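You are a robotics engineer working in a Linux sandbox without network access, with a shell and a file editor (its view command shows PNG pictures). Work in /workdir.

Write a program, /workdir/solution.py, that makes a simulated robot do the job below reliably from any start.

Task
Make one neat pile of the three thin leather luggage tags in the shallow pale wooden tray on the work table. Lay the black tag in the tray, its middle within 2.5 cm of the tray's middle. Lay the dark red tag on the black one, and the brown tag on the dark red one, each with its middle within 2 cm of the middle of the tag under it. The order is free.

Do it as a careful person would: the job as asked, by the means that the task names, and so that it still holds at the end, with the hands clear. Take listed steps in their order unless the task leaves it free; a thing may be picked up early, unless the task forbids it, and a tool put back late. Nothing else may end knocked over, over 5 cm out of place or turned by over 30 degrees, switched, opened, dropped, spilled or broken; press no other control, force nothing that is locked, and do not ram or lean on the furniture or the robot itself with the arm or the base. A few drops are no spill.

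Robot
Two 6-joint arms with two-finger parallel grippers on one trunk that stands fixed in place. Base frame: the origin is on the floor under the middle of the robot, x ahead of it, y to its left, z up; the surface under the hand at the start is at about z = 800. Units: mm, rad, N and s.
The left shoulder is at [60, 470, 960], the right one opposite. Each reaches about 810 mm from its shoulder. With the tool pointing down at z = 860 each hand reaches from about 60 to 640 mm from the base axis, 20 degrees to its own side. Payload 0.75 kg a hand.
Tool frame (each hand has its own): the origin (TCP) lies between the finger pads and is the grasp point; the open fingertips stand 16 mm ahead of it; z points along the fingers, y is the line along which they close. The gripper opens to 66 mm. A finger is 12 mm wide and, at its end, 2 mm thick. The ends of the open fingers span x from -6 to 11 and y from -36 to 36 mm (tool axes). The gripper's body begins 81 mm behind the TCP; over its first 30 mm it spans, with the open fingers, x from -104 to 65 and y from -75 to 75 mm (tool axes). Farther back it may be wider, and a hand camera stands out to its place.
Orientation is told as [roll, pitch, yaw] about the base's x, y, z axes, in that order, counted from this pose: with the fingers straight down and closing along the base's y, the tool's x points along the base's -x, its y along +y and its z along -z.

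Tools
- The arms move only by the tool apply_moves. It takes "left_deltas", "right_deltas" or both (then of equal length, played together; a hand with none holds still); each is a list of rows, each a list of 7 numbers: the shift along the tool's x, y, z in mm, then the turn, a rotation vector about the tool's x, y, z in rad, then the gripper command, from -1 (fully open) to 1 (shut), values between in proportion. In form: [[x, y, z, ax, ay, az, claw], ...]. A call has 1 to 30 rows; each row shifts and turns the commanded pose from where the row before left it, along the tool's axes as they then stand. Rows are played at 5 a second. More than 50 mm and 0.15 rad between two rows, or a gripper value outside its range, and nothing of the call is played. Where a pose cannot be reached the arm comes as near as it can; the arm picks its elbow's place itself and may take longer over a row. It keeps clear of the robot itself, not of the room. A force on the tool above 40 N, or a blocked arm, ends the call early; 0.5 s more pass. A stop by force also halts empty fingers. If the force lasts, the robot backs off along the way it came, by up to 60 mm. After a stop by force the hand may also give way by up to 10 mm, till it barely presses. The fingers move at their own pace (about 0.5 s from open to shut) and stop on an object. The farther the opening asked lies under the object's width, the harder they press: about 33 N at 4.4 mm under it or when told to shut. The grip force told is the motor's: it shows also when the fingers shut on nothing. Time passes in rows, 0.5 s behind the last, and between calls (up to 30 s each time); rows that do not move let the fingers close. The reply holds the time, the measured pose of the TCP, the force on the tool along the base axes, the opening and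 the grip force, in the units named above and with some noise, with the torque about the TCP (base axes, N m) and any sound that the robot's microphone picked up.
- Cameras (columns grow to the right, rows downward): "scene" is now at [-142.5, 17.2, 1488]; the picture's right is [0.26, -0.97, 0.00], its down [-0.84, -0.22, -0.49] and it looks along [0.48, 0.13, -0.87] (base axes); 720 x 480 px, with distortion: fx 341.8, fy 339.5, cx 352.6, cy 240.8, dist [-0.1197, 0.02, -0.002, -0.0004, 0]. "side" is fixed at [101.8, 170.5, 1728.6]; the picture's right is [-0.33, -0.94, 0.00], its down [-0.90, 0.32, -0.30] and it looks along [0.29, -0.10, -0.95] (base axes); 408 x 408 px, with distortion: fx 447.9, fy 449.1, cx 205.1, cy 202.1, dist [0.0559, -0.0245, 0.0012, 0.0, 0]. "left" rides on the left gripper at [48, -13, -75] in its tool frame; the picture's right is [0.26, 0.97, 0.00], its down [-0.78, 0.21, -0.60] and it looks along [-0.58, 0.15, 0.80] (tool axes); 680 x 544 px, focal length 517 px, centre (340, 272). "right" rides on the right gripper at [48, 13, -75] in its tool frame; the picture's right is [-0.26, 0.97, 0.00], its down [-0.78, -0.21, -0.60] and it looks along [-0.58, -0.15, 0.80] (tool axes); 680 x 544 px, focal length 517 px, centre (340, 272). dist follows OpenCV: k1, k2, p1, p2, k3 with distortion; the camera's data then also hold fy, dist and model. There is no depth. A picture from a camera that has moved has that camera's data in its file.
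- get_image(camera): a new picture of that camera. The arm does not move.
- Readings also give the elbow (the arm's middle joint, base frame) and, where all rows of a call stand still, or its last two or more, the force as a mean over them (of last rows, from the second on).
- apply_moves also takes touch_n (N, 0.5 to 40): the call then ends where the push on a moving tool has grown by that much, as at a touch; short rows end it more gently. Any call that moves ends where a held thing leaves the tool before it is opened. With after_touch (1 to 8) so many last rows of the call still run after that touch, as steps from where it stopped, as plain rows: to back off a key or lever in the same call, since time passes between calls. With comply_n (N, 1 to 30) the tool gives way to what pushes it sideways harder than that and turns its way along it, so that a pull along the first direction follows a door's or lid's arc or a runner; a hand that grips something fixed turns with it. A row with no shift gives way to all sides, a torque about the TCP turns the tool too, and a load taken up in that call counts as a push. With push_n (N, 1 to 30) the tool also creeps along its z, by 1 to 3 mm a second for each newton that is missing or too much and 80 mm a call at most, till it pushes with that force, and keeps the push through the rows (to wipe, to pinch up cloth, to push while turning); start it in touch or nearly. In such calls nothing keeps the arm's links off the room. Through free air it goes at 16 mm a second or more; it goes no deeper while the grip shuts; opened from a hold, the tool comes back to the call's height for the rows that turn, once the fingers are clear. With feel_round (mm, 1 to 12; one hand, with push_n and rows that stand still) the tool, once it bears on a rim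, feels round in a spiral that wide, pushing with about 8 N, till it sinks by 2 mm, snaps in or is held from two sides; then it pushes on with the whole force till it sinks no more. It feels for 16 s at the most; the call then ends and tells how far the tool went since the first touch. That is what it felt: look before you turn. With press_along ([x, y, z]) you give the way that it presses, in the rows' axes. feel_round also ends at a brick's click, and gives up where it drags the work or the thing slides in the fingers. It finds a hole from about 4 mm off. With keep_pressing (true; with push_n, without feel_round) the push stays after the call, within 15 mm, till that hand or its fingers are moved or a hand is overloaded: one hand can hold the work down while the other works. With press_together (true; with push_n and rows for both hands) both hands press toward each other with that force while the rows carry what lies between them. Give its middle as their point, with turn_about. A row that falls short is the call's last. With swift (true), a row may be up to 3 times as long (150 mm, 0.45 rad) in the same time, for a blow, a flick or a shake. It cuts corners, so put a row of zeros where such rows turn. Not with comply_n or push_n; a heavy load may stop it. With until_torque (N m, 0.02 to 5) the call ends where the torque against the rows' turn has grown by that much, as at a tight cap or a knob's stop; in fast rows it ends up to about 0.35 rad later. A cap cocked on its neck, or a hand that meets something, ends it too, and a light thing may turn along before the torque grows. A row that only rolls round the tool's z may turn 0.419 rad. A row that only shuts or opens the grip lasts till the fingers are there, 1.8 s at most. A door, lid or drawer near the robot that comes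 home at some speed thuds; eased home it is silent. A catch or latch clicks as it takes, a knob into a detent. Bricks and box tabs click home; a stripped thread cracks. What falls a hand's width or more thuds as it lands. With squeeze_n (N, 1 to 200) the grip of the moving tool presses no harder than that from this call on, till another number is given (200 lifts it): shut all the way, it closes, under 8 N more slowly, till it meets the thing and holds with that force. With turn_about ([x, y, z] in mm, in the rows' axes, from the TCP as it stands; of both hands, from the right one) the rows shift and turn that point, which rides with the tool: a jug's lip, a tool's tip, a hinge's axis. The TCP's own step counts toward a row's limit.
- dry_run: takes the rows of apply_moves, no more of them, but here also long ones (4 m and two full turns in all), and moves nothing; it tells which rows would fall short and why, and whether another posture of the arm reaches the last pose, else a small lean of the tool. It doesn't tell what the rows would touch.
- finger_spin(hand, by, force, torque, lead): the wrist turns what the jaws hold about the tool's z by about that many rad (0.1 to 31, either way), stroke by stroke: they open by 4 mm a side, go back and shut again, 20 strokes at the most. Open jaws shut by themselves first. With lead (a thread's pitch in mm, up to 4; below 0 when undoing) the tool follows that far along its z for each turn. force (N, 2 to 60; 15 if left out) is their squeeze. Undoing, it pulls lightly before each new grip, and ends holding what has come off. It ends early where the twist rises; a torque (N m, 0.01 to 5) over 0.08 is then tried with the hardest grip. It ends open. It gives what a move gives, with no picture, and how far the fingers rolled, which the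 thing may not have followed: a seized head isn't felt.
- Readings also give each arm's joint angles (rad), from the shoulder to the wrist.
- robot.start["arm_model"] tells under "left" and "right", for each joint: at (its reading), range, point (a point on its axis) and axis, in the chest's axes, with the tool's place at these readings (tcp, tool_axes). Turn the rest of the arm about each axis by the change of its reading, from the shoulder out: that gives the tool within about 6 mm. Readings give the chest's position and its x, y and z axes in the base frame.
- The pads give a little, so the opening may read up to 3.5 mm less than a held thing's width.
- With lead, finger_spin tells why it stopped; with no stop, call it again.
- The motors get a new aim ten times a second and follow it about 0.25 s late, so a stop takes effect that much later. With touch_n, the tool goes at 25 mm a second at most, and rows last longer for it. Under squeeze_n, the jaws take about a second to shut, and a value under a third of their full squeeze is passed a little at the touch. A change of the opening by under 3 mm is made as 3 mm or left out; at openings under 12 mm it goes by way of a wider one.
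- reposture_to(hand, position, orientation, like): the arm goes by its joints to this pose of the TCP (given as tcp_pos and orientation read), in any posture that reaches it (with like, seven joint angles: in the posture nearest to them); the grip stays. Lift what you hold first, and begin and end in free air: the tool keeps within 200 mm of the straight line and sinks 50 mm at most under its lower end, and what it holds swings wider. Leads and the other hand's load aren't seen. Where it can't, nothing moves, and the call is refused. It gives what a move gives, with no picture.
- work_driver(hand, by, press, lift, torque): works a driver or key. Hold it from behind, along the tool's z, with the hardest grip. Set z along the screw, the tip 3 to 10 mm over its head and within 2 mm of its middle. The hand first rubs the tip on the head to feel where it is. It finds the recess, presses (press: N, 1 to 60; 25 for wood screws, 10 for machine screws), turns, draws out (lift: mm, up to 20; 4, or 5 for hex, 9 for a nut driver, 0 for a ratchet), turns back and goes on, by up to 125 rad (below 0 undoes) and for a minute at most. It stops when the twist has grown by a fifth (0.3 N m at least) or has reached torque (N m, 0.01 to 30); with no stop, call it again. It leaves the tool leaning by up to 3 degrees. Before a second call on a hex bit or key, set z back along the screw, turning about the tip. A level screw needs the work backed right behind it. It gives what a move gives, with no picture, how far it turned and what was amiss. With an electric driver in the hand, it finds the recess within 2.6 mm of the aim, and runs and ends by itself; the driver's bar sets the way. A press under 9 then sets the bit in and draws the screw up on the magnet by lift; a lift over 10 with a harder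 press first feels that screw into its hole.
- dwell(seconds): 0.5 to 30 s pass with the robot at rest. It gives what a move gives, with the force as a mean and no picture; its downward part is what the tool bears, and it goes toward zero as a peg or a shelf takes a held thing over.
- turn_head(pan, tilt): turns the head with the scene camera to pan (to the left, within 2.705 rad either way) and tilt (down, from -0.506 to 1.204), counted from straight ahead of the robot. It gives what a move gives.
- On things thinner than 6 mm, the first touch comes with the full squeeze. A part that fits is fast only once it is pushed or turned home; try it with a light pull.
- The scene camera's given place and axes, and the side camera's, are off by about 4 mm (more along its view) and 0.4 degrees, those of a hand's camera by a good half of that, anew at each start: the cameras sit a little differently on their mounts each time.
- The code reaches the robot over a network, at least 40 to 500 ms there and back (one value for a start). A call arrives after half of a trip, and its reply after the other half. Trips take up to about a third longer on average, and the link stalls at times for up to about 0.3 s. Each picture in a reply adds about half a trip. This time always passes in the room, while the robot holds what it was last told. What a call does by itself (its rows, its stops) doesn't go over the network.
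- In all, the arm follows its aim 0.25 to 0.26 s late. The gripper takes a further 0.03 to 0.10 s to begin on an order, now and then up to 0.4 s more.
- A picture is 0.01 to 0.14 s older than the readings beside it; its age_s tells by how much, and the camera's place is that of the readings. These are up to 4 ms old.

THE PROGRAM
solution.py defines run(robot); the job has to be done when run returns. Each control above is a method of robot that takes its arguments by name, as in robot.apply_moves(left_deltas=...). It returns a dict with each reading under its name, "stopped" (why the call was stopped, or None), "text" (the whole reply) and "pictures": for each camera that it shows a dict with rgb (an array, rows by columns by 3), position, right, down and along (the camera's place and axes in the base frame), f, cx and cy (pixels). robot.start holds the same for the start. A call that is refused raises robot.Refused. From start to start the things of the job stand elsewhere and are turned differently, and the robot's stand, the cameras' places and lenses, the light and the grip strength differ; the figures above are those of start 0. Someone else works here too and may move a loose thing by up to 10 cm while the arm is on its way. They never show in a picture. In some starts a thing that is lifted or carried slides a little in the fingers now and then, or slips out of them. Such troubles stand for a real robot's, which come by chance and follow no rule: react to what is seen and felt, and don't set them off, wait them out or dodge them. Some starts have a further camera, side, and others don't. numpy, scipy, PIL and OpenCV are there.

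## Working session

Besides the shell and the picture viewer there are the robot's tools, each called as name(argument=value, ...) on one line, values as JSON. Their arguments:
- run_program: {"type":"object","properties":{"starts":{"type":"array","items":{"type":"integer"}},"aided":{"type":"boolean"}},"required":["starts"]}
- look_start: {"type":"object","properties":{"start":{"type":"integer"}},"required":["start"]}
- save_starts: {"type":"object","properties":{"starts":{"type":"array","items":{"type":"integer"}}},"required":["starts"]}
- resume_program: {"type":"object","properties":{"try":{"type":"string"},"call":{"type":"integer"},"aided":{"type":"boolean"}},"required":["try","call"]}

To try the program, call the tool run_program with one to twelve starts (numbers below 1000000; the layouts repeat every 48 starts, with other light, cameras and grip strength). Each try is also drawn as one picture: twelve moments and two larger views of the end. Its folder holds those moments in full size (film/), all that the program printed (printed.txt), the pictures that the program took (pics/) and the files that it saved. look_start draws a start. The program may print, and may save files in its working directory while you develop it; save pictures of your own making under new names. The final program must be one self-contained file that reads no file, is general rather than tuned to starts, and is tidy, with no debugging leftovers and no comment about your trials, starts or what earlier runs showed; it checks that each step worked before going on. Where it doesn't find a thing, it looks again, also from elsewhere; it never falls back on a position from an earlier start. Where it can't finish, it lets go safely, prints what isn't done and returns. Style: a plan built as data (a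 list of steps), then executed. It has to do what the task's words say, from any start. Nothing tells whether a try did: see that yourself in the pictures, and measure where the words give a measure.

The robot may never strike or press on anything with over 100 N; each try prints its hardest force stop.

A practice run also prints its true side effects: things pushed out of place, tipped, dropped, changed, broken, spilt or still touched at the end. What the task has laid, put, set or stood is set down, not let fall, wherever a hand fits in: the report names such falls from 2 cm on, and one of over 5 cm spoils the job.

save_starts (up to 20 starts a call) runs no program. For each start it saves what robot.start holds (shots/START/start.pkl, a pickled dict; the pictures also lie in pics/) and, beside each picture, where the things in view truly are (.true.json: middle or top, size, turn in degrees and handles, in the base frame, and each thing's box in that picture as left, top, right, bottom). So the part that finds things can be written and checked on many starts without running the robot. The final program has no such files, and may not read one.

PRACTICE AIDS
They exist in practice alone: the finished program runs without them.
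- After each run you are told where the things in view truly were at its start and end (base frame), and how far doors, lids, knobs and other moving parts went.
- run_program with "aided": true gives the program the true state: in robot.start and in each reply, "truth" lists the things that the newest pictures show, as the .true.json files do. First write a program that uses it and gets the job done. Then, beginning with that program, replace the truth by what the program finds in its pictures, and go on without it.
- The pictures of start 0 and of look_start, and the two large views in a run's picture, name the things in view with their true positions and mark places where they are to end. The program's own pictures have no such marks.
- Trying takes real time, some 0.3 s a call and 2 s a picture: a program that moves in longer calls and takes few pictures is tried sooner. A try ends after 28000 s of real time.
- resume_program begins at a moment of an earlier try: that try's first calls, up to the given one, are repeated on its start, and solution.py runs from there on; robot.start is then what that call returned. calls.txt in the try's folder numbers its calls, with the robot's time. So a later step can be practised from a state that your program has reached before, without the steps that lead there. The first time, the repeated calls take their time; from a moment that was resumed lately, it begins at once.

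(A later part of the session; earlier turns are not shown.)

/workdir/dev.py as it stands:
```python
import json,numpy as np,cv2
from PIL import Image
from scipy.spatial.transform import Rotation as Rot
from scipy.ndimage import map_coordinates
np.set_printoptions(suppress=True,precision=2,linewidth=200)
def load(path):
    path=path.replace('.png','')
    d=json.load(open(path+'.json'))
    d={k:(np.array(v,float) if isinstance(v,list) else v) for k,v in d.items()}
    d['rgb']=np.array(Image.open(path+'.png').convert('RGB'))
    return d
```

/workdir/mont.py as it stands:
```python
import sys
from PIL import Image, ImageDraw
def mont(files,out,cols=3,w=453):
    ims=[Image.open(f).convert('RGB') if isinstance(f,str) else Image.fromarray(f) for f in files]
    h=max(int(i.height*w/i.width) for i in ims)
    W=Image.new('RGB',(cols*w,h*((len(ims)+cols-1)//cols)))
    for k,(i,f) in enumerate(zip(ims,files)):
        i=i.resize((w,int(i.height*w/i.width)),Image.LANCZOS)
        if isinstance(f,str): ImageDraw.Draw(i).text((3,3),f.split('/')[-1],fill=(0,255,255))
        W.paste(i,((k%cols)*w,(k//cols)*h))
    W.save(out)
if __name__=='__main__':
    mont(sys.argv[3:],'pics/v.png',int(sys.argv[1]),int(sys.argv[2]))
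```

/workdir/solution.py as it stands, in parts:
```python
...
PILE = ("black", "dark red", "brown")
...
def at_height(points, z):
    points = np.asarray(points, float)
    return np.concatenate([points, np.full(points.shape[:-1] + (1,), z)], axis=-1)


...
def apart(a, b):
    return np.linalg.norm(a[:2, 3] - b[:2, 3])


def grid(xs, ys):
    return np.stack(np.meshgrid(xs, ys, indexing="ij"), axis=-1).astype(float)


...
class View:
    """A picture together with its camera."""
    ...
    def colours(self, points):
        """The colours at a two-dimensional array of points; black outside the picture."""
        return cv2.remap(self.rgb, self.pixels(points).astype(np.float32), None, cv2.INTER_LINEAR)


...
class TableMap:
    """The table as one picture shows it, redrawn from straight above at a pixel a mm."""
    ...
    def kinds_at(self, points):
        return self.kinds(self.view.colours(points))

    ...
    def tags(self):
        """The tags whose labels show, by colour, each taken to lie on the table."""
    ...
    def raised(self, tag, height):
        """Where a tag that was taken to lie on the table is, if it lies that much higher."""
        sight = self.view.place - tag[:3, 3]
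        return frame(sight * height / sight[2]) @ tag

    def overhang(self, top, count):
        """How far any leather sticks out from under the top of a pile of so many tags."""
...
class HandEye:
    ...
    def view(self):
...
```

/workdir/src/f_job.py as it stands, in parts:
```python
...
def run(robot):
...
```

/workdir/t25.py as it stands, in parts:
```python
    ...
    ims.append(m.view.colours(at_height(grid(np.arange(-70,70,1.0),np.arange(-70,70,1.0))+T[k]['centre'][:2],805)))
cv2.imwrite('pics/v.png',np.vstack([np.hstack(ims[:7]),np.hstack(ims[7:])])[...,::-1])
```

```bash
cd /workdir && cp solution.py final_v1.py && cat > t35.py <<'E'
import glob,sys,re
from dev import load
from solution import *
from multiprocessing import Pool
def one(r):
    cv2.setNumThreads(1)
    ps=sorted(glob.glob(r+'/pics/*_scene.png'))[1:]
    tray=TableMap(View(load(ps[0]))).tray(); crops={}; hist={c:[] for c in PILE}; over={}
    for p in ps:
        m=TableMap(View(load(p))); s=m.tags()
        for c,t in s.items():
            if not hist[c] or np.linalg.norm(hist[c][-1]-t[:2,3])>12: hist[c].append(t[:2,3].round())
            if apart(t,tray)<40 and (c not in crops or c=='brown') and (m.kinds_at(at_height(grid(np.arange(-90,90,3),np.arange(-90,90,3))+tray[:2,3],810))['wood']>.5).mean()>.7:
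                crops[c]=m.view.colours(at_height(grid(np.arange(-75,75,1.5),np.arange(-75,75,1.5))+tray[:2,3],812))
                k=PILE.index(c)
                if k: over[c]=round(m.overhang(m.raised(t,4+5*k),k+1),1)
    return r[5:]+' '+' | '.join(c[:3]+' '+'>'.join(f'{x[0]:.0f},{x[1]:.0f}' for x in h) for c,h in hist.items())+f' over {list(map(float,over.values()))}',np.vstack([crops.get(c,np.zeros((100,100,3),np.uint8)) for c in PILE])
with Pool(4) as P: R=P.map(one,sorted(glob.glob(f'runs/{sys.argv[1]}_*')))
for r in R: print(r[0])
cv2.imwrite('pics/v.png',np.hstack([r[1] for r in R])[...,::-1])
E
timeout 500 python t35.py 017
```

```text
017_start20 bla 286,1>472,-59 | dar 252,-164>477,-60 | bro 380,223>480,-61 over [-0.0, -0.0]
017_start21 bla 370,-17>590,-175>561,-172>590,-175 | dar 382,-212>433,-134>569,-172 | bro 484,43>579,-177 over [0.7, 7.4]
017_start22 bla 340,8>477,-141 | dar 348,-349>480,-139 | bro 388,218>390,274>348,114>482,-139 over [-0.1, 0.8]
017_start23 bla 385,-56>548,-155 | dar 360,-231>553,-157 | bro 328,212>349,112>559,-159 over [-0.1, -0.0]
017_start24 bla 452,-90>620,-237>591,-232>606,-228>627,-241 | dar 450,-238>596,-234 | bro 482,177>445,17>601,-233 over [-0.0, 0.0]
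017_start25 bla 342,36>587,23 | dar 330,-208>394,-104>593,21 | bro 326,240>595,21 over [-0.0, -0.0]
017_start26 bla 234,24>534,-97 | dar 399,-322>538,-97 | bro 333,38>543,-96 over [-0.6, -0.1]
017_start27 bla 322,-12>522,-32 | dar 319,-276>528,-28 | bro 472,182>372,88>532,-27 over [1.2, 1.5]
017_start28 bla 307,118>529,-25 | dar 370,-232>361,-166>533,-26 | bro 442,166>397,90>542,-23 over [-0.2, 2.8]
017_start29 bla 267,70>564,-10 | dar 322,-143>570,-16 | bro 315,252>576,-13 over [1.3, 1.4]
017_start30 bla 323,276>318,209>460,179 | dar 312,-108>466,182 | bro 454,385>471,178 over [-0.1, 2.9]
017_start31 bla 359,100>564,108 | dar 469,-56>562,109 | bro 514,329>558,108>570,109 over [-0.0, 4.9]
```

View /workdir/pics/v.png

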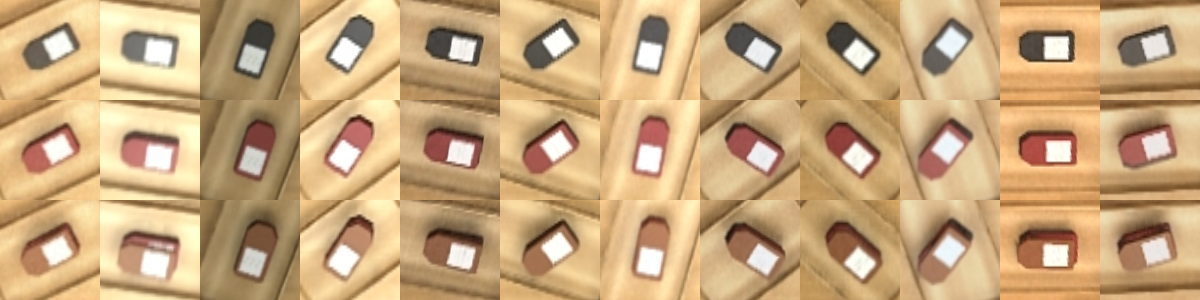

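```bash
cd /workdir && ls runs/017_start31/pics | grep png | tr '\n' ' '; python - <<'E'
import glob,subprocess
ps=sorted(glob.glob('/workdir/runs/017_start31/pics/*.png'))
sc=[i for i,p in enumerate(ps) if 'scene' in p]
pick=[]
for a,b in zip(sc,sc[1:]):
    if b-a==3: pick+=ps[a+1:b]
print(pick)
subprocess.run(['python','mont.py','3','400']+pick[-6:][::2]+pick[-6:][1::2])
E
```

```text
000_left.png 000_right.png 000_scene.png 000_side.png 005_scene.png 007_left.png 010_left.png 012_left.png 014_left.png 022_left.png 026_left.png 031_scene.png 032_left.png 048_left.png 051_scene.png 053_left.png 056_left.png 058_left.png 066_left.png 071_left.png 076_scene.png 077_left.png 091_left.png 094_scene.png 096_left.png 099_left.png 101_left.png 108_left.png 112_left.png 117_scene.png 118_left.png 139_left.png 142_scene.png 143_scene.png ['/workdir/runs/017_start31/pics/032_left.png', '/workdir/runs/017_start31/pics/048_left.png', '/workdir/runs/017_start31/pics/077_left.png', '/workdir/runs/017_start31/pics/091_left.png', '/workdir/runs/017_start31/pics/118_left.png', '/workdir/runs/017_start31/pics/139_left.png']
```

View /workdir/pics/v.png

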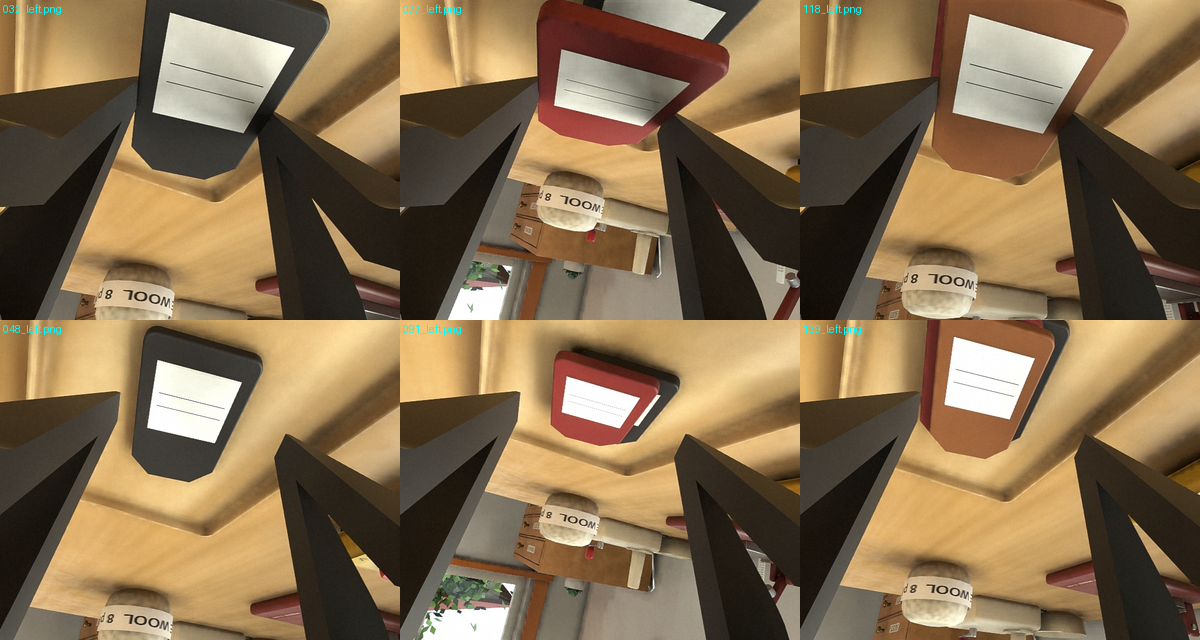

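run_program(starts=[32,33,34,35,36,37,38,39,40,41,42,43])

```text
start 32: the program ran to its end; ended at 208 s after 182 calls; force stops 0; side effects: none; picture: runs/018_start32/film.png
truly, at the start (base frame, mm): leather luggage tag middle [405.0, -124.0, 802.0], turned 180.0 degrees; leather tag tray middle [571.0, -218.0, 806.0], turned 111.0 degrees; leather luggage tag middle [379.0, -238.0, 802.0], turned 180.0 degrees; leather luggage tag middle [565.0, 38.0, 802.0], turned 180.0 degrees; wool ball middle [680.0, -489.0, 839.0], turned -150.0 degrees; work table right drawer middle [522.0, -175.0, 694.0], slid to 0.0 (shut 0.0, open 323.0); battery tester test button middle [745.0, 38.0, 830.0], slid to -0.0 (shut 0.0, open 3.0); rechargeable battery middle [700.0, 220.0, 817.0], turned -92.0 degrees; battery tester middle [760.0, 70.0, 822.0], turned -84.0 degrees
truly, at the end (base frame, mm): leather luggage tag middle [570.0, -217.0, 807.0], turned -172.0 degrees; leather tag tray middle [571.0, -218.0, 806.0], turned 111.0 degrees; leather luggage tag middle [567.0, -219.0, 811.0], turned -172.0 degrees; leather luggage tag middle [572.0, -220.0, 816.0], turned -172.0 degrees; work table middle drawer middle [522.0, 400.0, 694.0], slid to 0.0 (shut 0.0, open 323.0); wool ball middle [680.0, -489.0, 839.0], turned -150.0 degrees; rechargeable battery middle [700.0, 393.0, 817.0], turned -88.0 degrees; rechargeable battery middle [700.0, 300.0, 817.0], turned -96.0 degrees; thimble middle [710.0, 465.0, 815.0], turned -90.0 degrees; work table right drawer middle [522.0, -175.0, 694.0], slid to 0.0 (shut 0.0, open 323.0); flower brooch middle [710.0, 525.0, 809.0], turned -90.0 degrees; spare battery dish middle [730.0, 393.0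, 808.0], turned -90.0 degrees; jewellery tray middle [710.0, 530.0, 806.0], turned -90.0 degrees; rechargeable battery middle [700.0, 220.0, 817.0], turned -92.0 degrees
truly, parts that move: work table right drawer slides from 0 (shut) to 323 (open) mm: 0 at the start, 0 to 0 on the way, 0 at the end; battery tester test button slides from 0 (shut) to 3 (open) mm: -0 at the start, -0 to -0 on the way, -0 at the end; work table middle drawer slides from 0 (shut) to 323 (open) mm: 0 at the start, 0 to 0 on the way, 0 at the end; eyelet press lever turns from 0 (shut) to 55 (open) degrees: -0 at the start, -0 to -0 on the way, -0 at the end; wool winder crank turns from 0 (shut) to 360 (open) degrees: 0 at the start, 0 to 0 on the way, 0 at the end; wool winder spindle turns from 0 (shut) to 360 (open) degrees: 0 at the start, 0 to 0 on the way, 0 at the end; battery tester bay contact spring slides from 0 (shut) to 3 (open) mm: -0 at the start, -0 to -0 on the way, -0 at the end
The three tags are piled in the tray.

start 33: the program ran to its end; ended at 180 s after 167 calls; force stops 0; side effects: none; picture: runs/018_start33/film.png
truly, at the start (base frame, mm): leather luggage tag middle [363.0, 1.0, 802.0], turned 180.0 degrees; leather tag tray middle [559.0, 49.0, 806.0], turned -126.0 degrees; leather luggage tag middle [452.0, -175.0, 802.0], turned 180.0 degrees; leather luggage tag middle [347.0, 309.0, 802.0], turned 180.0 degrees; work table right drawer middle [522.0, -125.0, 694.0], slid to 0.0 (shut 0.0, open 323.0); wool ball middle [592.0, -350.0, 839.0], turned -150.0 degrees
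truly, at the end (base frame, mm): leather luggage tag middle [566.0, 49.0, 806.0], turned -144.0 degrees; leather tag tray middle [559.0, 49.0, 806.0], turned -126.0 degrees; leather luggage tag middle [565.0, 50.0, 811.0], turned -142.0 degrees; leather luggage tag middle [563.0, 45.0, 816.0], turned -142.0 degrees; wool ball middle [592.0, -350.0, 839.0], turned -150.0 degrees; work table middle drawer middle [522.0, 450.0, 694.0], slid to 0.0 (shut 0.0, open 323.0); rechargeable battery middle [700.0, 443.0, 817.0], turned -88.0 degrees; rechargeable battery middle [700.0, 350.0, 817.0], turned -96.0 degrees; rechargeable battery middle [700.0, 270.0, 817.0], turned -92.0 degrees; thimble middle [710.0, 515.0, 815.0], turned -90.0 degrees; spare battery dish middle [730.0, 443.0, 808.0], turned -90.0 degrees; battery tray middle [730.0, 310.0, 808.0], turned -90.0 degrees; work table right drawer middle [522.0, -125.0, 694.0], slid to 0.0 (shut 0.0, open 323.0); flower brooch middle [710.0, 575.0, 809.0], turned -90.0 degrees
truly, parts that move: work table right drawer slides from 0 (shut) to 323 (open) mm: 0 at the start, 0 to 0 on the way, 0 at the end; work table middle drawer slides from 0 (shut) to 323 (open) mm: 0 at the start, 0 to 0 on the way, 0 at the end; battery tester test button slides from 0 (shut) to 3 (open) mm: -0 at the start, -0 to -0 on the way, -0 at the end; battery tester bay contact spring slides from 0 (shut) to 3 (open) mm: -0 at the start, -0 to -0 on the way, -0 at the end; wool winder crank turns from 0 (shut) to 360 (open) degrees: 0 at the start, 0 to 0 on the way, 0 at the end
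The three tags are piled in the tray.

start 34: the program ran to its end; ended at 189 s after 139 calls; force stops 0; side effects: none; picture: runs/018_start34/film.png
truly, at the start (base frame, mm): leather luggage tag middle [307.0, 182.0, 802.0], turned 180.0 degrees; leather tag tray middle [477.0, 54.0, 806.0], turned -5.0 degrees; leather luggage tag middle [232.0, 106.0, 802.0], turned 180.0 degrees; leather luggage tag middle [364.0, 354.0, 802.0], turned 180.0 degrees; work table right drawer middle [422.0, -125.0, 694.0], slid to 0.0 (shut 0.0, open 323.0); rechargeable battery middle [600.0, 350.0, 817.0], turned -96.0 degrees; work table middle drawer middle [422.0, 450.0, 694.0], slid to 0.0 (shut 0.0, open 323.0); rechargeable battery middle [600.0, 443.0, 817.0], turned -88.0 degrees; battery tester test button middle [645.0, 88.0, 830.0], slid to -0.0 (shut 0.0, open 3.0); rechargeable battery middle [600.0, 270.0, 817.0], turned -92.0 degrees; wool ball middle [580.0, -215.0, 839.0], turned -150.0 degrees; battery tester middle [660.0, 120.0, 822.0], turned -84.0 degrees; battery tray middle [630.0, 310.0, 808.0], turned -90.0 degrees; thimble middle [610.0, 515.0, 815.0], turned -90.0 degrees; spare battery dish middle [630.0, 443.0, 808.0], turned -90.0 degrees; rechargeable battery middle [660.0, 443.0, 817.0], turned -84.0 degrees
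truly, at the end (base frame, mm): leather luggage tag middle [473.0, 49.0, 807.0], turned -98.0 degrees; leather tag tray middle [477.0, 54.0, 806.0], turned -5.0 degrees; leather luggage tag middle [471.0, 49.0, 811.0], turned -98.0 degrees; leather luggage tag middle [472.0, 53.0, 816.0], turned -98.0 degrees; rechargeable battery middle [600.0, 350.0, 817.0], turned -96.0 degrees; rechargeable battery middle [600.0, 443.0, 817.0], turned -88.0 degrees; work table middle drawer middle [422.0, 450.0, 694.0], slid to 0.0 (shut 0.0, open 323.0); rechargeable battery middle [600.0, 270.0, 817.0], turned -92.0 degrees; wool ball middle [580.0, -215.0, 839.0], turned -150.0 degrees; thimble middle [610.0, 515.0, 815.0], turned -90.0 degrees; spare battery dish middle [630.0, 443.0, 808.0], turned -90.0 degrees; battery tray middle [630.0, 310.0, 808.0], turned -90.0 degrees; rechargeable battery middle [660.0, 443.0, 817.0], turned -84.0 degrees; flower brooch middle [610.0, 575.0, 809.0], turned -90.0 degrees; jewellery tray middle [610.0, 580.0, 806.0], turned -90.0 degrees; work table right drawer middle [422.0, -125.0, 694.0], slid to 0.0 (shut 0.0, open 323.0)
truly, parts that move: work table right drawer slides from 0 (shut) to 323 (open) mm: 0 at the start, 0 to 0 on the way, 0 at the end; work table middle drawer slides from 0 (shut) to 323 (open) mm: 0 at the start, 0 to 0 on the way, 0 at the end; battery tester test button slides from 0 (shut) to 3 (open) mm: -0 at the start, -0 to -0 on the way, -0 at the end; wool winder crank turns from 0 (shut) to 360 (open) degrees: 0 at the start, 0 to 0 on the way, 0 at the end; battery tester bay contact spring slides from 0 (shut) to 3 (open) mm: -0 at the start, -0 to -0 on the way, -0 at the end; eyelet press lever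 turns from 0 (shut) to 55 (open) degrees: -0 at the start, -0 to -0 on the way, -0 at the end; battery charger front bay contact spring slides from 0 (shut) to 3 (open) mm: -0 at the start, -0 to -0 on the way, -0 at the end
Setback: stopped in row 10 (left hand): the held thing left the tool; the commanded pose is now the measured one.
The three tags are piled in the tray.

start 35: the program ran to its end; ended at 240 s after 175 calls; force stops 0; side effects: none; picture: runs/018_start35/film.png
truly, at the start (base frame, mm): leather luggage tag middle [298.0, 51.0, 802.0], turned -180.0 degrees; leather tag tray middle [497.0, -57.0, 806.0], turned 137.0 degrees; leather luggage tag middle [305.0, -238.0, 802.0], turned -180.0 degrees; leather luggage tag middle [401.0, 164.0, 802.0], turned -180.0 degrees; wool ball middle [580.0, -347.0, 839.0], turned -150.0 degrees; work table right drawer middle [422.0, -75.0, 694.0], slid to 0.0 (shut 0.0, open 323.0); battery tester test button middle [645.0, 139.0, 830.0], slid to -0.0 (shut 0.0, open 3.0)
truly, at the end (base frame, mm): leather luggage tag middle [492.0, -57.0, 807.0], turned 79.0 degrees; leather tag tray middle [497.0, -55.0, 806.0], turned 137.0 degrees; leather luggage tag middle [491.0, -63.0, 811.0], turned 80.0 degrees; leather luggage tag middle [493.0, -60.0, 816.0], turned 78.0 degrees; wool ball middle [580.0, -347.0, 839.0], turned -150.0 degrees; rechargeable battery middle [600.0, 400.0, 817.0], turned -96.0 degrees; rechargeable battery middle [600.0, 320.0, 817.0], turned -92.0 degrees; work table middle drawer middle [422.0, 500.0, 694.0], slid to 0.0 (shut 0.0, open 323.0); rechargeable battery middle [600.0, 493.0, 817.0], turned -88.0 degrees; battery tray middle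 [630.0, 360.0, 808.0], turned -90.0 degrees; spare battery dish middle [630.0, 493.0, 808.0], turned -90.0 degrees; thimble middle [610.0, 565.0, 815.0], turned -90.0 degrees; rechargeable battery middle [660.0, 493.0, 817.0], turned -84.0 degrees; jewellery tray middle [610.0, 630.0, 806.0], turned -90.0 degrees; wool winder crank middle [745.0, -423.0, 874.0], turned to 0.0 degrees (shut 0.0, open 360.0); battery tester middle [660.0, 170.0, 822.0], turned -84.0 degrees
truly, parts that move: work table right drawer slides from 0 (shut) to 323 (open) mm: 0 at the start, 0 to 0 on the way, 0 at the end; battery tester test button slides from 0 (shut) to 3 (open) mm: -0 at the start, -0 to -0 on the way, -0 at the end; work table middle drawer slides from 0 (shut) to 323 (open) mm: 0 at the start, 0 to 0 on the way, 0 at the end; battery tester bay contact spring slides from 0 (shut) to 3 (open) mm: -0 at the start, -0 to -0 on the way, -0 at the end; wool winder crank turns from 0 (shut) to 360 (open) degrees: 0 at the start, 0 to 0 on the way, 0 at the end
Setback: the hand camera does not see the black tag where it was.
The three tags are piled in the tray.

start 36: the program ran to its end; ended at 197 s after 173 calls; force stops 0; side effects: none; picture: runs/018_start36/film.png
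truly, at the start (base frame, mm): leather luggage tag middle [283.0, -16.0, 802.0], turned 180.0 degrees; leather tag tray middle [466.0, 1.0, 806.0], turned -55.0 degrees; leather luggage tag middle [413.0, -213.0, 802.0], turned 180.0 degrees; leather luggage tag middle [249.0, 222.0, 802.0], turned 180.0 degrees; wool ball middle [532.0, -400.0, 839.0], turned -150.0 degrees; work table right drawer middle [422.0, -175.0, 694.0], slid to 0.0 (shut 0.0, open 323.0); rechargeable battery middle [600.0, 220.0, 817.0], turned -92.0 degrees; battery tester test button middle [645.0, 38.0, 830.0], slid to -0.0 (shut 0.0, open 3.0); rechargeable battery middle [600.0, 300.0, 817.0], turned -96.0 degrees; battery tester middle [660.0, 70.0, 822.0], turned -84.0 degrees; battery tray middle [630.0, 260.0, 808.0], turned -90.0 degrees; battery tester bay contact spring middle [685.0, 97.0, 838.0], slid to -0.0 (shut 0.0, open 3.0); rechargeable battery middle [600.0, 393.0, 817.0], turned -88.0 degrees
truly, at the end (base frame, mm): leather luggage tag middle [463.0, 2.0, 807.0], turned -144.0 degrees; leather tag tray middle [466.0, 1.0, 806.0], turned -55.0 degrees; leather luggage tag middle [463.0, 2.0, 811.0], turned -144.0 degrees; leather luggage tag middle [459.0, -1.0, 816.0], turned -144.0 degrees; wool ball middle [532.0, -400.0, 839.0], turned -150.0 degrees; work table middle drawer middle [422.0, 400.0, 694.0], slid to 0.0 (shut 0.0, open 323.0); rechargeable battery middle [600.0, 393.0, 817.0], turned -88.0 degrees; rechargeable battery middle [600.0, 300.0, 817.0], turned -96.0 degrees; thimble middle [610.0, 465.0, 815.0], turned -90.0 degrees; spare battery dish middle [630.0, 393.0, 808.0], turned -90.0 degrees; flower brooch middle [610.0, 525.0, 809.0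], turned -90.0 degrees; jewellery tray middle [610.0, 530.0, 806.0], turned -90.0 degrees; rechargeable battery middle [600.0, 220.0, 817.0], turned -92.0 degrees; rechargeable battery middle [660.0, 393.0, 817.0], turned -84.0 degrees; battery tray middle [630.0, 260.0, 808.0], turned -90.0 degrees; baby's bangle middle [610.0, 585.0, 808.0], turned -90.0 degrees
truly, parts that move: work table right drawer slides from 0 (shut) to 323 (open) mm: 0 at the start, 0 to 0 on the way, 0 at the end; battery tester test button slides from 0 (shut) to 3 (open) mm: -0 at the start, -0 to -0 on the way, -0 at the end; battery tester bay contact spring slides from 0 (shut) to 3 (open) mm: -0 at the start, -0 to -0 on the way, -0 at the end; work table middle drawer slides from 0 (shut) to 323 (open) mm: 0 at the start, 0 to 0 on the way, 0 at the end; wool winder crank turns from 0 (shut) to 360 (open) degrees: 0 at the start, 0 to 0 on the way, 0 at the end
Setback: the hand camera does not see the black tag where it was.
The three tags are piled in the tray.

start 37: the program ran to its end; ended at 172 s after 151 calls; force stops 0; side effects: none; picture: runs/018_start37/film.png
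truly, at the start (base frame, mm): leather luggage tag middle [447.0, 106.0, 802.0], turned 180.0 degrees; leather tag tray middle [576.0, -22.0, 806.0], turned -108.0 degrees; leather luggage tag middle [376.0, -115.0, 802.0], turned 180.0 degrees; leather luggage tag middle [364.0, 225.0, 802.0], turned 180.0 degrees; rechargeable battery middle [700.0, 270.0, 817.0], turned -92.0 degrees
truly, at the end (base frame, mm): leather luggage tag middle [577.0, -33.0, 807.0], turned -137.0 degrees; leather tag tray middle [576.0, -22.0, 806.0], turned -108.0 degrees; leather luggage tag middle [577.0, -30.0, 811.0], turned -136.0 degrees; leather luggage tag middle [573.0, -32.0, 816.0], turned -136.0 degrees; work table middle drawer middle [522.0, 450.0, 694.0], slid to 0.0 (shut 0.0, open 323.0); wool ball middle [680.0, -304.0, 839.0], turned -150.0 degrees; rechargeable battery middle [700.0, 443.0, 817.0], turned -88.0 degrees; rechargeable battery middle [700.0, 350.0, 817.0], turned -96.0 degrees; rechargeable battery middle [700.0, 270.0, 817.0], turned -92.0 degrees; thimble middle [710.0, 515.0, 815.0], turned -90.0 degrees; work table right drawer middle [522.0, -125.0, 694.0], slid to 0.0 (shut 0.0, open 323.0); spare battery dish middle [730.0, 443.0, 808.0], turned -90.0 degrees; battery tray middle [730.0, 310.0, 808.0], turned -90.0 degrees; flower brooch middle [710.0, 575.0, 809.0], turned -90.0 degrees
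truly, parts that move: work table middle drawer slides from 0 (shut) to 323 (open) mm: 0 at the start, 0 to 0 on the way, 0 at the end; work table right drawer slides from 0 (shut) to 323 (open) mm: 0 at the start, 0 to 0 on the way, 0 at the end; battery tester test button slides from 0 (shut) to 3 (open) mm: -0 at the start, -0 to -0 on the way, -0 at the end; battery tester bay contact spring slides from 0 (shut) to 3 (open) mm: -0 at the start, -0 to -0 on the way, -0 at the end; eyelet press lever turns from 0 (shut) to 55 (open) degrees: -0 at the start, -0 to -0 on the way, -0 at the end
Setback: stopped in row 1 (left hand): the held thing left the tool; the commanded pose is now the measured one.
The three tags are piled in the tray.

start 38: the program ran to its end; ended at 138 s after 122 calls; force stops 0; side effects: none; picture: runs/018_start38/film.png
truly, at the start (base frame, mm): leather luggage tag middle [337.0, 31.0, 802.0], turned -180.0 degrees; leather tag tray middle [520.0, -39.0, 806.0], turned -107.0 degrees; leather luggage tag middle [356.0, -239.0, 802.0], turned -180.0 degrees; leather luggage tag middle [336.0, 156.0, 802.0], turned -180.0 degrees; work table right drawer middle [472.0, -175.0, 694.0], slid to 0.0 (shut 0.0, open 323.0); wool ball middle [630.0, -342.0, 839.0], turned -150.0 degrees; rechargeable battery middle [650.0, 220.0, 817.0], turned -92.0 degrees; battery tester test button middle [695.0, 39.0, 830.0], slid to -0.0 (shut 0.0, open 3.0); rechargeable battery middle [650.0, 300.0, 817.0], turned -96.0 degrees; battery tray middle [680.0, 260.0, 808.0], turned -90.0 degrees; battery tester middle [710.0, 70.0, 822.0], turned -84.0 degrees; battery tester bay contact spring middle [735.0, 97.0, 838.0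], slid to -0.0 (shut 0.0, open 3.0); work table middle drawer middle [472.0, 400.0, 694.0], slid to 0.0 (shut 0.0, open 323.0)
truly, at the end (base frame, mm): leather luggage tag middle [521.0, -40.0, 806.0], turned 162.0 degrees; leather tag tray middle [520.0, -39.0, 806.0], turned -107.0 degrees; leather luggage tag middle [520.0, -37.0, 811.0], turned 162.0 degrees; leather luggage tag middle [518.0, -40.0, 816.0], turned 162.0 degrees; work table middle drawer middle [472.0, 400.0, 694.0], slid to 0.0 (shut 0.0, open 323.0); wool ball middle [630.0, -342.0, 839.0], turned -150.0 degrees; rechargeable battery middle [650.0, 393.0, 817.0], turned -88.0 degrees; rechargeable battery middle [650.0, 300.0, 817.0], turned -96.0 degrees; thimble middle [660.0, 465.0, 815.0], turned -90.0 degrees; spare battery dish middle [680.0, 393.0, 808.0], turned -90.0 degrees; flower brooch middle [660.0, 525.0, 809.0], turned -90.0 degrees; jewellery tray middle [660.0, 530.0, 806.0], turned -90.0 degrees; work table right drawer middle [472.0, -175.0, 694.0], slid to 0.0 (shut 0.0, open 323.0); rechargeable battery middle [650.0, 220.0, 817.0], turned -92.0 degrees; rechargeable battery middle [710.0, 393.0, 817.0], turned -84.0 degrees; battery tray middle [680.0, 260.0, 808.0], turned -90.0 degrees
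truly, parts that move: work table right drawer slides from 0 (shut) to 323 (open) mm: 0 at the start, 0 to 0 on the way, 0 at the end; battery tester test button slides from 0 (shut) to 3 (open) mm: -0 at the start, -0 to -0 on the way, -0 at the end; battery tester bay contact spring slides from 0 (shut) to 3 (open) mm: -0 at the start, -0 to -0 on the way, -0 at the end; work table middle drawer slides from 0 (shut) to 323 (open) mm: 0 at the start, 0 to 0 on the way, 0 at the end
The three tags are piled in the tray.

start 39: the program ran to its end; ended at 263 s after 201 calls; force stops 0; side effects: none; picture: runs/018_start39/film.png
truly, at the start (base frame, mm): leather luggage tag middle [346.0, -18.0, 802.0], turned 180.0 degrees; leather tag tray middle [544.0, -108.0, 806.0], turned -148.0 degrees; leather luggage tag middle [390.0, -257.0, 802.0], turned 180.0 degrees; leather luggage tag middle [335.0, 263.0, 802.0], turned 180.0 degrees; wool ball middle [562.0, -400.0, 839.0], turned -150.0 degrees; work table right drawer middle [472.0, -175.0, 694.0], slid to 0.0 (shut 0.0, open 323.0); rechargeable battery middle [650.0, 220.0, 817.0], turned -92.0 degrees; battery tester test button middle [695.0, 38.0, 830.0], slid to -0.0 (shut 0.0, open 3.0); battery tester middle [710.0, 70.0, 822.0], turned -84.0 degrees; wool winder crank middle [795.0, -524.0, 874.0], turned to 0.0 degrees (shut 0.0, open 360.0); battery tester bay contact spring middle [735.0, 97.0, 838.0], slid to -0.0 (shut 0.0, open 3.0); rechargeable battery middle [650.0, 300.0, 817.0], turned -96.0 degrees; battery tray middle [680.0, 260.0, 808.0], turned -90.0 degrees
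truly, at the end (base frame, mm): leather luggage tag middle [539.0, -106.0, 807.0], turned 123.0 degrees; leather tag tray middle [544.0, -108.0, 806.0], turned -148.0 degrees; leather luggage tag middle [539.0, -105.0, 811.0], turned 123.0 degrees; leather luggage tag middle [539.0, -109.0, 816.0], turned 124.0 degrees; wool ball middle [562.0, -400.0, 839.0], turned -150.0 degrees; work table middle drawer middle [472.0, 400.0, 694.0], slid to 0.0 (shut 0.0, open 323.0); rechargeable battery middle [650.0, 393.0, 817.0], turned -88.0 degrees; rechargeable battery middle [650.0, 300.0, 817.0], turned -96.0 degrees; thimble middle [660.0, 465.0, 815.0], turned -90.0 degrees; spare battery dish middle [680.0, 393.0, 808.0], turned -90.0 degrees; flower brooch middle [660.0, 525.0, 809.0], turned -90.0 degrees; jewellery tray middle [660.0, 530.0, 806.0], turned -90.0 degrees; rechargeable battery middle [650.0, 220.0, 817.0], turned -92.0 degrees; work table right drawer middle [472.0, -175.0, 694.0], slid to 0.0 (shut 0.0, open 323.0); rechargeable battery middle [710.0, 393.0, 817.0], turned -84.0 degrees; battery tray middle [680.0, 260.0, 808.0], turned -90.0 degrees
truly, parts that move: work table right drawer slides from 0 (shut) to 323 (open) mm: 0 at the start, 0 to 0 on the way, 0 at the end; battery tester test button slides from 0 (shut) to 3 (open) mm: -0 at the start, -0 to -0 on the way, -0 at the end; wool winder crank turns from 0 (shut) to 360 (open) degrees: 0 at the start, 0 to 0 on the way, 0 at the end; battery tester bay contact spring slides from 0 (shut) to 3 (open) mm: -0 at the start, -0 to -0 on the way, -0 at the end; work table middle drawer slides from 0 (shut) to 323 (open) mm: 0 at the start, 0 to 0 on the way, 0 at the end
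Setback: stopped in row 3 (right hand): the held thing left the tool; the commanded pose is now the measured one.
Setback: stopped in row 4 (right hand): the held thing left the tool; the commanded pose is now the measured one.
The three tags are piled in the tray.

start 40: the program ran to its end; ended at 145 s after 129 calls; force stops 0; side effects: none; picture: runs/018_start40/film.png
truly, at the start (base frame, mm): leather luggage tag middle [353.0, 74.0, 802.0], turned 180.0 degrees; leather tag tray middle [560.0, 163.0, 806.0], turned -106.0 degrees; leather luggage tag middle [435.0, -93.0, 802.0], turned 180.0 degrees; leather luggage tag middle [372.0, 408.0, 802.0], turned 180.0 degrees; work table right drawer middle [522.0, -75.0, 694.0], slid to 0.0 (shut 0.0, open 323.0)
truly, at the end (base frame, mm): leather luggage tag middle [554.0, 155.0, 807.0], turned -173.0 degrees; leather tag tray middle [560.0, 163.0, 806.0], turned -106.0 degrees; leather luggage tag middle [553.0, 153.0, 811.0], turned -173.0 degrees; leather luggage tag middle [560.0, 154.0, 816.0], turned -173.0 degrees; work table middle drawer middle [522.0, 500.0, 694.0], slid to 0.0 (shut 0.0, open 323.0); rechargeable battery middle [700.0, 400.0, 817.0], turned -96.0 degrees; rechargeable battery middle [700.0, 320.0, 817.0], turned -92.0 degrees; rechargeable battery middle [700.0, 493.0, 817.0], turned -88.0 degrees; wool ball middle [680.0, -191.0, 839.0], turned -150.0 degrees; battery tray middle [730.0, 360.0, 808.0], turned -90.0 degrees; thimble middle [710.0, 565.0, 815.0], turned -90.0 degrees; spare battery dish middle [730.0, 493.0, 808.0], turned -90.0 degrees
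truly, parts that move: work table right drawer slides from 0 (shut) to 323 (open) mm: 0 at the start, 0 to 0 on the way, 0 at the end; work table middle drawer slides from 0 (shut) to 323 (open) mm: 0 at the start, 0 to 0 on the way, 0 at the end; battery tester test button slides from 0 (shut) to 3 (open) mm: -0 at the start, -0 to -0 on the way, -0 at the end; battery tester bay contact spring slides from 0 (shut) to 3 (open) mm: -0 at the start, -0 to -0 on the way, -0 at the end
The three tags are piled in the tray.

start 41: the program ran to its end; ended at 207 s after 129 calls; force stops 0; side effects: none; picture: runs/018_start41/film.png
truly, at the start (base frame, mm): leather luggage tag middle [396.0, 134.0, 802.0], turned -180.0 degrees; leather tag tray middle [518.0, 243.0, 806.0], turned -100.0 degrees; leather luggage tag middle [397.0, -106.0, 802.0], turned -180.0 degrees; leather luggage tag middle [279.0, 306.0, 802.0], turned -180.0 degrees; rechargeable battery middle [650.0, 270.0, 817.0], turned -92.0 degrees; rechargeable battery middle [650.0, 350.0, 817.0], turned -96.0 degrees; battery tray middle [680.0, 310.0, 808.0], turned -90.0 degrees; rechargeable battery middle [650.0, 443.0, 817.0], turned -88.0 degrees; spare battery dish middle [680.0, 443.0, 808.0], turned -90.0 degrees; work table middle drawer middle [472.0, 450.0, 694.0], slid to 0.0 (shut 0.0, open 323.0); rechargeable battery middle [710.0, 443.0, 817.0], turned -84.0 degrees; thimble middle [660.0, 515.0, 815.0], turned -90.0 degrees; battery tester bay contact spring middle [735.0, 147.0, 838.0], slid to -0.0 (shut 0.0, open 3.0); battery tester test button middle [695.0, 89.0, 830.0], slid to -0.0 (shut 0.0, open 3.0); battery tester middle [710.0, 120.0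, 822.0], turned -84.0 degrees; flower brooch middle [660.0, 575.0, 809.0], turned -90.0 degrees
truly, at the end (base frame, mm): leather luggage tag middle [519.0, 242.0, 807.0], turned -20.0 degrees; leather tag tray middle [518.0, 243.0, 806.0], turned -100.0 degrees; leather luggage tag middle [519.0, 244.0, 811.0], turned -20.0 degrees; leather luggage tag middle [522.0, 243.0, 816.0], turned -20.0 degrees; work table middle drawer middle [472.0, 450.0, 694.0], slid to 0.0 (shut 0.0, open 323.0); rechargeable battery middle [650.0, 443.0, 817.0], turned -88.0 degrees; rechargeable battery middle [650.0, 350.0, 817.0], turned -96.0 degrees; rechargeable battery middle [650.0, 270.0, 817.0], turned -92.0 degrees; thimble middle [660.0, 515.0, 815.0], turned -90.0 degrees; wool ball middle [630.0, -188.0, 839.0], turned -150.0 degrees; spare battery dish middle [680.0, 443.0, 808.0], turned -90.0 degrees; battery tray middle [680.0, 310.0, 808.0], turned -90.0 degrees; flower brooch middle [660.0, 575.0, 809.0], turned -90.0 degrees; rechargeable battery middle [710.0, 443.0, 817.0], turned -84.0 degrees; jewellery tray middle [660.0, 580.0, 806.0], turned -90.0 degrees; work table right drawer middle [472.0, -125.0, 694.0], slid to 0.0 (shut 0.0, open 323.0)
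truly, parts that move: work table middle drawer slides from 0 (shut) to 323 (open) mm: 0 at the start, 0 to 0 on the way, 0 at the end; battery tester bay contact spring slides from 0 (shut) to 3 (open) mm: -0 at the start, -0 to -0 on the way, -0 at the end; battery tester test button slides from 0 (shut) to 3 (open) mm: -0 at the start, -0 to -0 on the way, -0 at the end; work table right drawer slides from 0 (shut) to 323 (open) mm: 0 at the start, 0 to 0 on the way, 0 at the end; camping lantern switch slides from 0 (shut) to 24 (open) mm: 0 at the start, 0 to 0 on the way, 0 at the end; camping lantern battery cover turns from 0 (shut) to 88 (open) degrees: -0 at the start, -0 to -0 on the way, -0 at the end
The three tags are piled in the tray.

start 42: the program ran to its end; ended at 204 s after 163 calls; force stops 0; side effects: none; picture: runs/018_start42/film.png
truly, at the start (base frame, mm): leather luggage tag middle [260.0, 46.0, 802.0], turned 180.0 degrees; leather tag tray middle [471.0, -1.0, 806.0], turned 168.0 degrees; leather luggage tag middle [318.0, -182.0, 802.0], turned 180.0 degrees; leather luggage tag middle [396.0, 375.0, 802.0], turned 180.0 degrees; rechargeable battery middle [600.0, 270.0, 817.0], turned -92.0 degrees; battery tester test button middle [645.0, 88.0, 830.0], slid to -0.0 (shut 0.0, open 3.0); rechargeable battery middle [600.0, 350.0, 817.0], turned -96.0 degrees; battery tester middle [660.0, 120.0, 822.0], turned -84.0 degrees; wool ball middle [580.0, -256.0, 839.0], turned -150.0 degrees; work table right drawer middle [422.0, -125.0, 694.0], slid to 0.0 (shut 0.0, open 323.0); battery tester bay contact spring middle [685.0, 147.0, 838.0], slid to -0.0 (shut 0.0, open 3.0); battery tray middle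 [630.0, 310.0, 808.0], turned -90.0 degrees
truly, at the end (base frame, mm): leather luggage tag middle [472.0, -3.0, 807.0], turned 107.0 degrees; leather tag tray middle [471.0, -1.0, 806.0], turned 168.0 degrees; leather luggage tag middle [472.0, -2.0, 811.0], turned 109.0 degrees; leather luggage tag middle [471.0, -2.0, 816.0], turned 111.0 degrees; work table middle drawer middle [422.0, 450.0, 694.0], slid to 0.0 (shut 0.0, open 323.0); rechargeable battery middle [600.0, 443.0, 817.0], turned -88.0 degrees; rechargeable battery middle [600.0, 350.0, 817.0], turned -96.0 degrees; wool ball middle [580.0, -256.0, 839.0], turned -150.0 degrees; rechargeable battery middle [600.0, 270.0, 817.0], turned -92.0 degrees; thimble middle [610.0, 515.0, 815.0], turned -90.0 degrees; spare battery dish middle [630.0, 443.0, 808.0], turned -90.0 degrees; battery tray middle [630.0, 310.0, 808.0], turned -90.0 degrees; rechargeable battery middle [660.0, 443.0, 817.0], turned -84.0 degrees; flower brooch middle [610.0, 575.0, 809.0], turned -90.0 degrees; jewellery tray middle [610.0, 580.0, 806.0], turned -90.0 degrees; work table right drawer middle [422.0, -125.0, 694.0], slid to 0.0 (shut 0.0, open 323.0)
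truly, parts that move: battery tester test button slides from 0 (shut) to 3 (open) mm: -0 at the start, -0 to -0 on the way, -0 at the end; work table right drawer slides from 0 (shut) to 323 (open) mm: 0 at the start, 0 to 0 on the way, 0 at the end; battery tester bay contact spring slides from 0 (shut) to 3 (open) mm: -0 at the start, -0 to -0 on the way, -0 at the end; work table middle drawer slides from 0 (shut) to 323 (open) mm: 0 at the start, 0 to 0 on the way, 0 at the end; wool winder crank turns from 0 (shut) to 360 (open) degrees: 0 at the start, 0 to 0 on the way, 0 at the end
The three tags are piled in the tray.

start 43: the program ran to its end; ended at 141 s after 120 calls; force stops 0; side effects: none; picture: runs/018_start43/film.png
truly, at the start (base frame, mm): leather luggage tag middle [278.0, -7.0, 802.0], turned -180.0 degrees; leather tag tray middle [538.0, -9.0, 806.0], turned 155.0 degrees; leather luggage tag middle [474.0, -167.0, 802.0], turned -180.0 degrees; leather luggage tag middle [365.0, 115.0, 802.0], turned -180.0 degrees; work table right drawer middle [472.0, -75.0, 694.0], slid to 0.0 (shut 0.0, open 323.0); battery tester test button middle [695.0, 139.0, 830.0], slid to -0.0 (shut 0.0, open 3.0); rechargeable battery middle [650.0, 320.0, 817.0], turned -92.0 degrees; battery tester middle [710.0, 170.0, 822.0], turned -84.0 degrees
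truly, at the end (base frame, mm): leather luggage tag middle [531.0, -11.0, 807.0], turned 117.0 degrees; leather tag tray middle [538.0, -9.0, 806.0], turned 155.0 degrees; leather luggage tag middle [533.0, -5.0, 811.0], turned 117.0 degrees; leather luggage tag middle [536.0, -7.0, 816.0], turned 117.0 degrees; wool ball middle [630.0, -378.0, 839.0], turned -150.0 degrees; work table middle drawer middle [472.0, 500.0, 694.0], slid to 0.0 (shut 0.0, open 323.0); rechargeable battery middle [650.0, 400.0, 817.0], turned -96.0 degrees; rechargeable battery middle [650.0, 320.0, 817.0], turned -92.0 degrees; rechargeable battery middle [650.0, 493.0, 817.0], turned -88.0 degrees; battery tray middle [680.0, 360.0, 808.0], turned -90.0 degrees; spare battery dish middle [680.0, 493.0, 808.0], turned -90.0 degrees; thimble middle [660.0, 565.0, 815.0], turned -90.0 degrees; rechargeable battery middle [710.0, 493.0, 817.0], turned -84.0 degrees; flower brooch middle [660.0, 625.0, 809.0], turned -90.0 degrees; jewellery tray middle [660.0, 630.0, 806.0], turned -90.0 degrees
truly, parts that move: work table right drawer slides from 0 (shut) to 323 (open) mm: 0 at the start, 0 to 0 on the way, 0 at the end; battery tester test button slides from 0 (shut) to 3 (open) mm: -0 at the start, -0 to -0 on the way, -0 at the end; work table middle drawer slides from 0 (shut) to 323 (open) mm: 0 at the start, 0 to 0 on the way, 0 at the end; battery tester bay contact spring slides from 0 (shut) to 3 (open) mm: -0 at the start, -0 to -0 on the way, -0 at the end; wool winder crank turns from 0 (shut) to 360 (open) degrees: 0 at the start, 0 to 0 on the way, 0 at the end; wool winder spindle turns from 0 (shut) to 360 (open) degrees: 0 at the start, 0 to 0 on the way, 0 at the end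; eyelet press lever turns from 0 (shut) to 55 (open) degrees: -0 at the start, -0 to -0 on the way, -0 at the end
The three tags are piled in the tray.
```

```bash
cd /workdir && md5sum solution.py final_v1.py && python t35.py 018 2>&1 | tail -100
```

```text
399b64018fe9f5e169d09a640a1cddd9  solution.py
399b64018fe9f5e169d09a640a1cddd9  final_v1.py
018_start32 bla 412,-131>612,-234>583,-227>600,-231 | dar 387,-246>587,-229 | bro 573,32>556,48>492,-34>594,-233 over [-0.1, 3.1]
018_start33 bla 364,6>570,50 | dar 453,-171>417,-105>574,54 | bro 348,315>579,51 over [-0.0, -0.0]
018_start34 bla 308,176>355,127>479,44 | dar 233,100>482,43 | bro 365,349>487,47 over [-0.2, 0.4]
018_start35 bla 296,48>333,134>496,-61 | dar 304,-243>501,-64 | bro 400,162>348,88>506,-65 over [0.5, 0.5]
018_start36 bla 287,-17>274,60>466,-2 | dar 414,-213>346,-105>472,-3 | bro 255,217>473,-5 over [-0.0, -0.0]
018_start37 bla 444,102>578,-36 | dar 374,-119>583,-34 | bro 360,222>585,-36 over [-0.0, -0.1]
018_start38 bla 337,28>524,-44 | dar 357,-242>528,-40 | bro 334,152>534,-34 over [0.9, -0.1]
018_start39 bla 344,-22>540,-112 | dar 388,-261>403,-248>547,-112 | bro 334,258>347,90>550,-115 over [0.1, -0.0]
018_start40 bla 350,68>555,147 | dar 431,-100>554,147 | bro 369,400>570,149 over [0.0, 4.8]
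018_start41 bla 405,134>533,245 | dar 408,-108>539,248 | bro 286,307>545,249 over [-0.2, 0.4]
018_start42 bla 256,45>472,-3 | dar 314,-184>477,-1 | bro 393,375>298,137>481,-3 over [-0.0, -0.0]
018_start43 bla 280,-2>541,-7 | dar 478,-164>549,-3 | bro 368,121>555,-3 over [1.8, 3.5]
```

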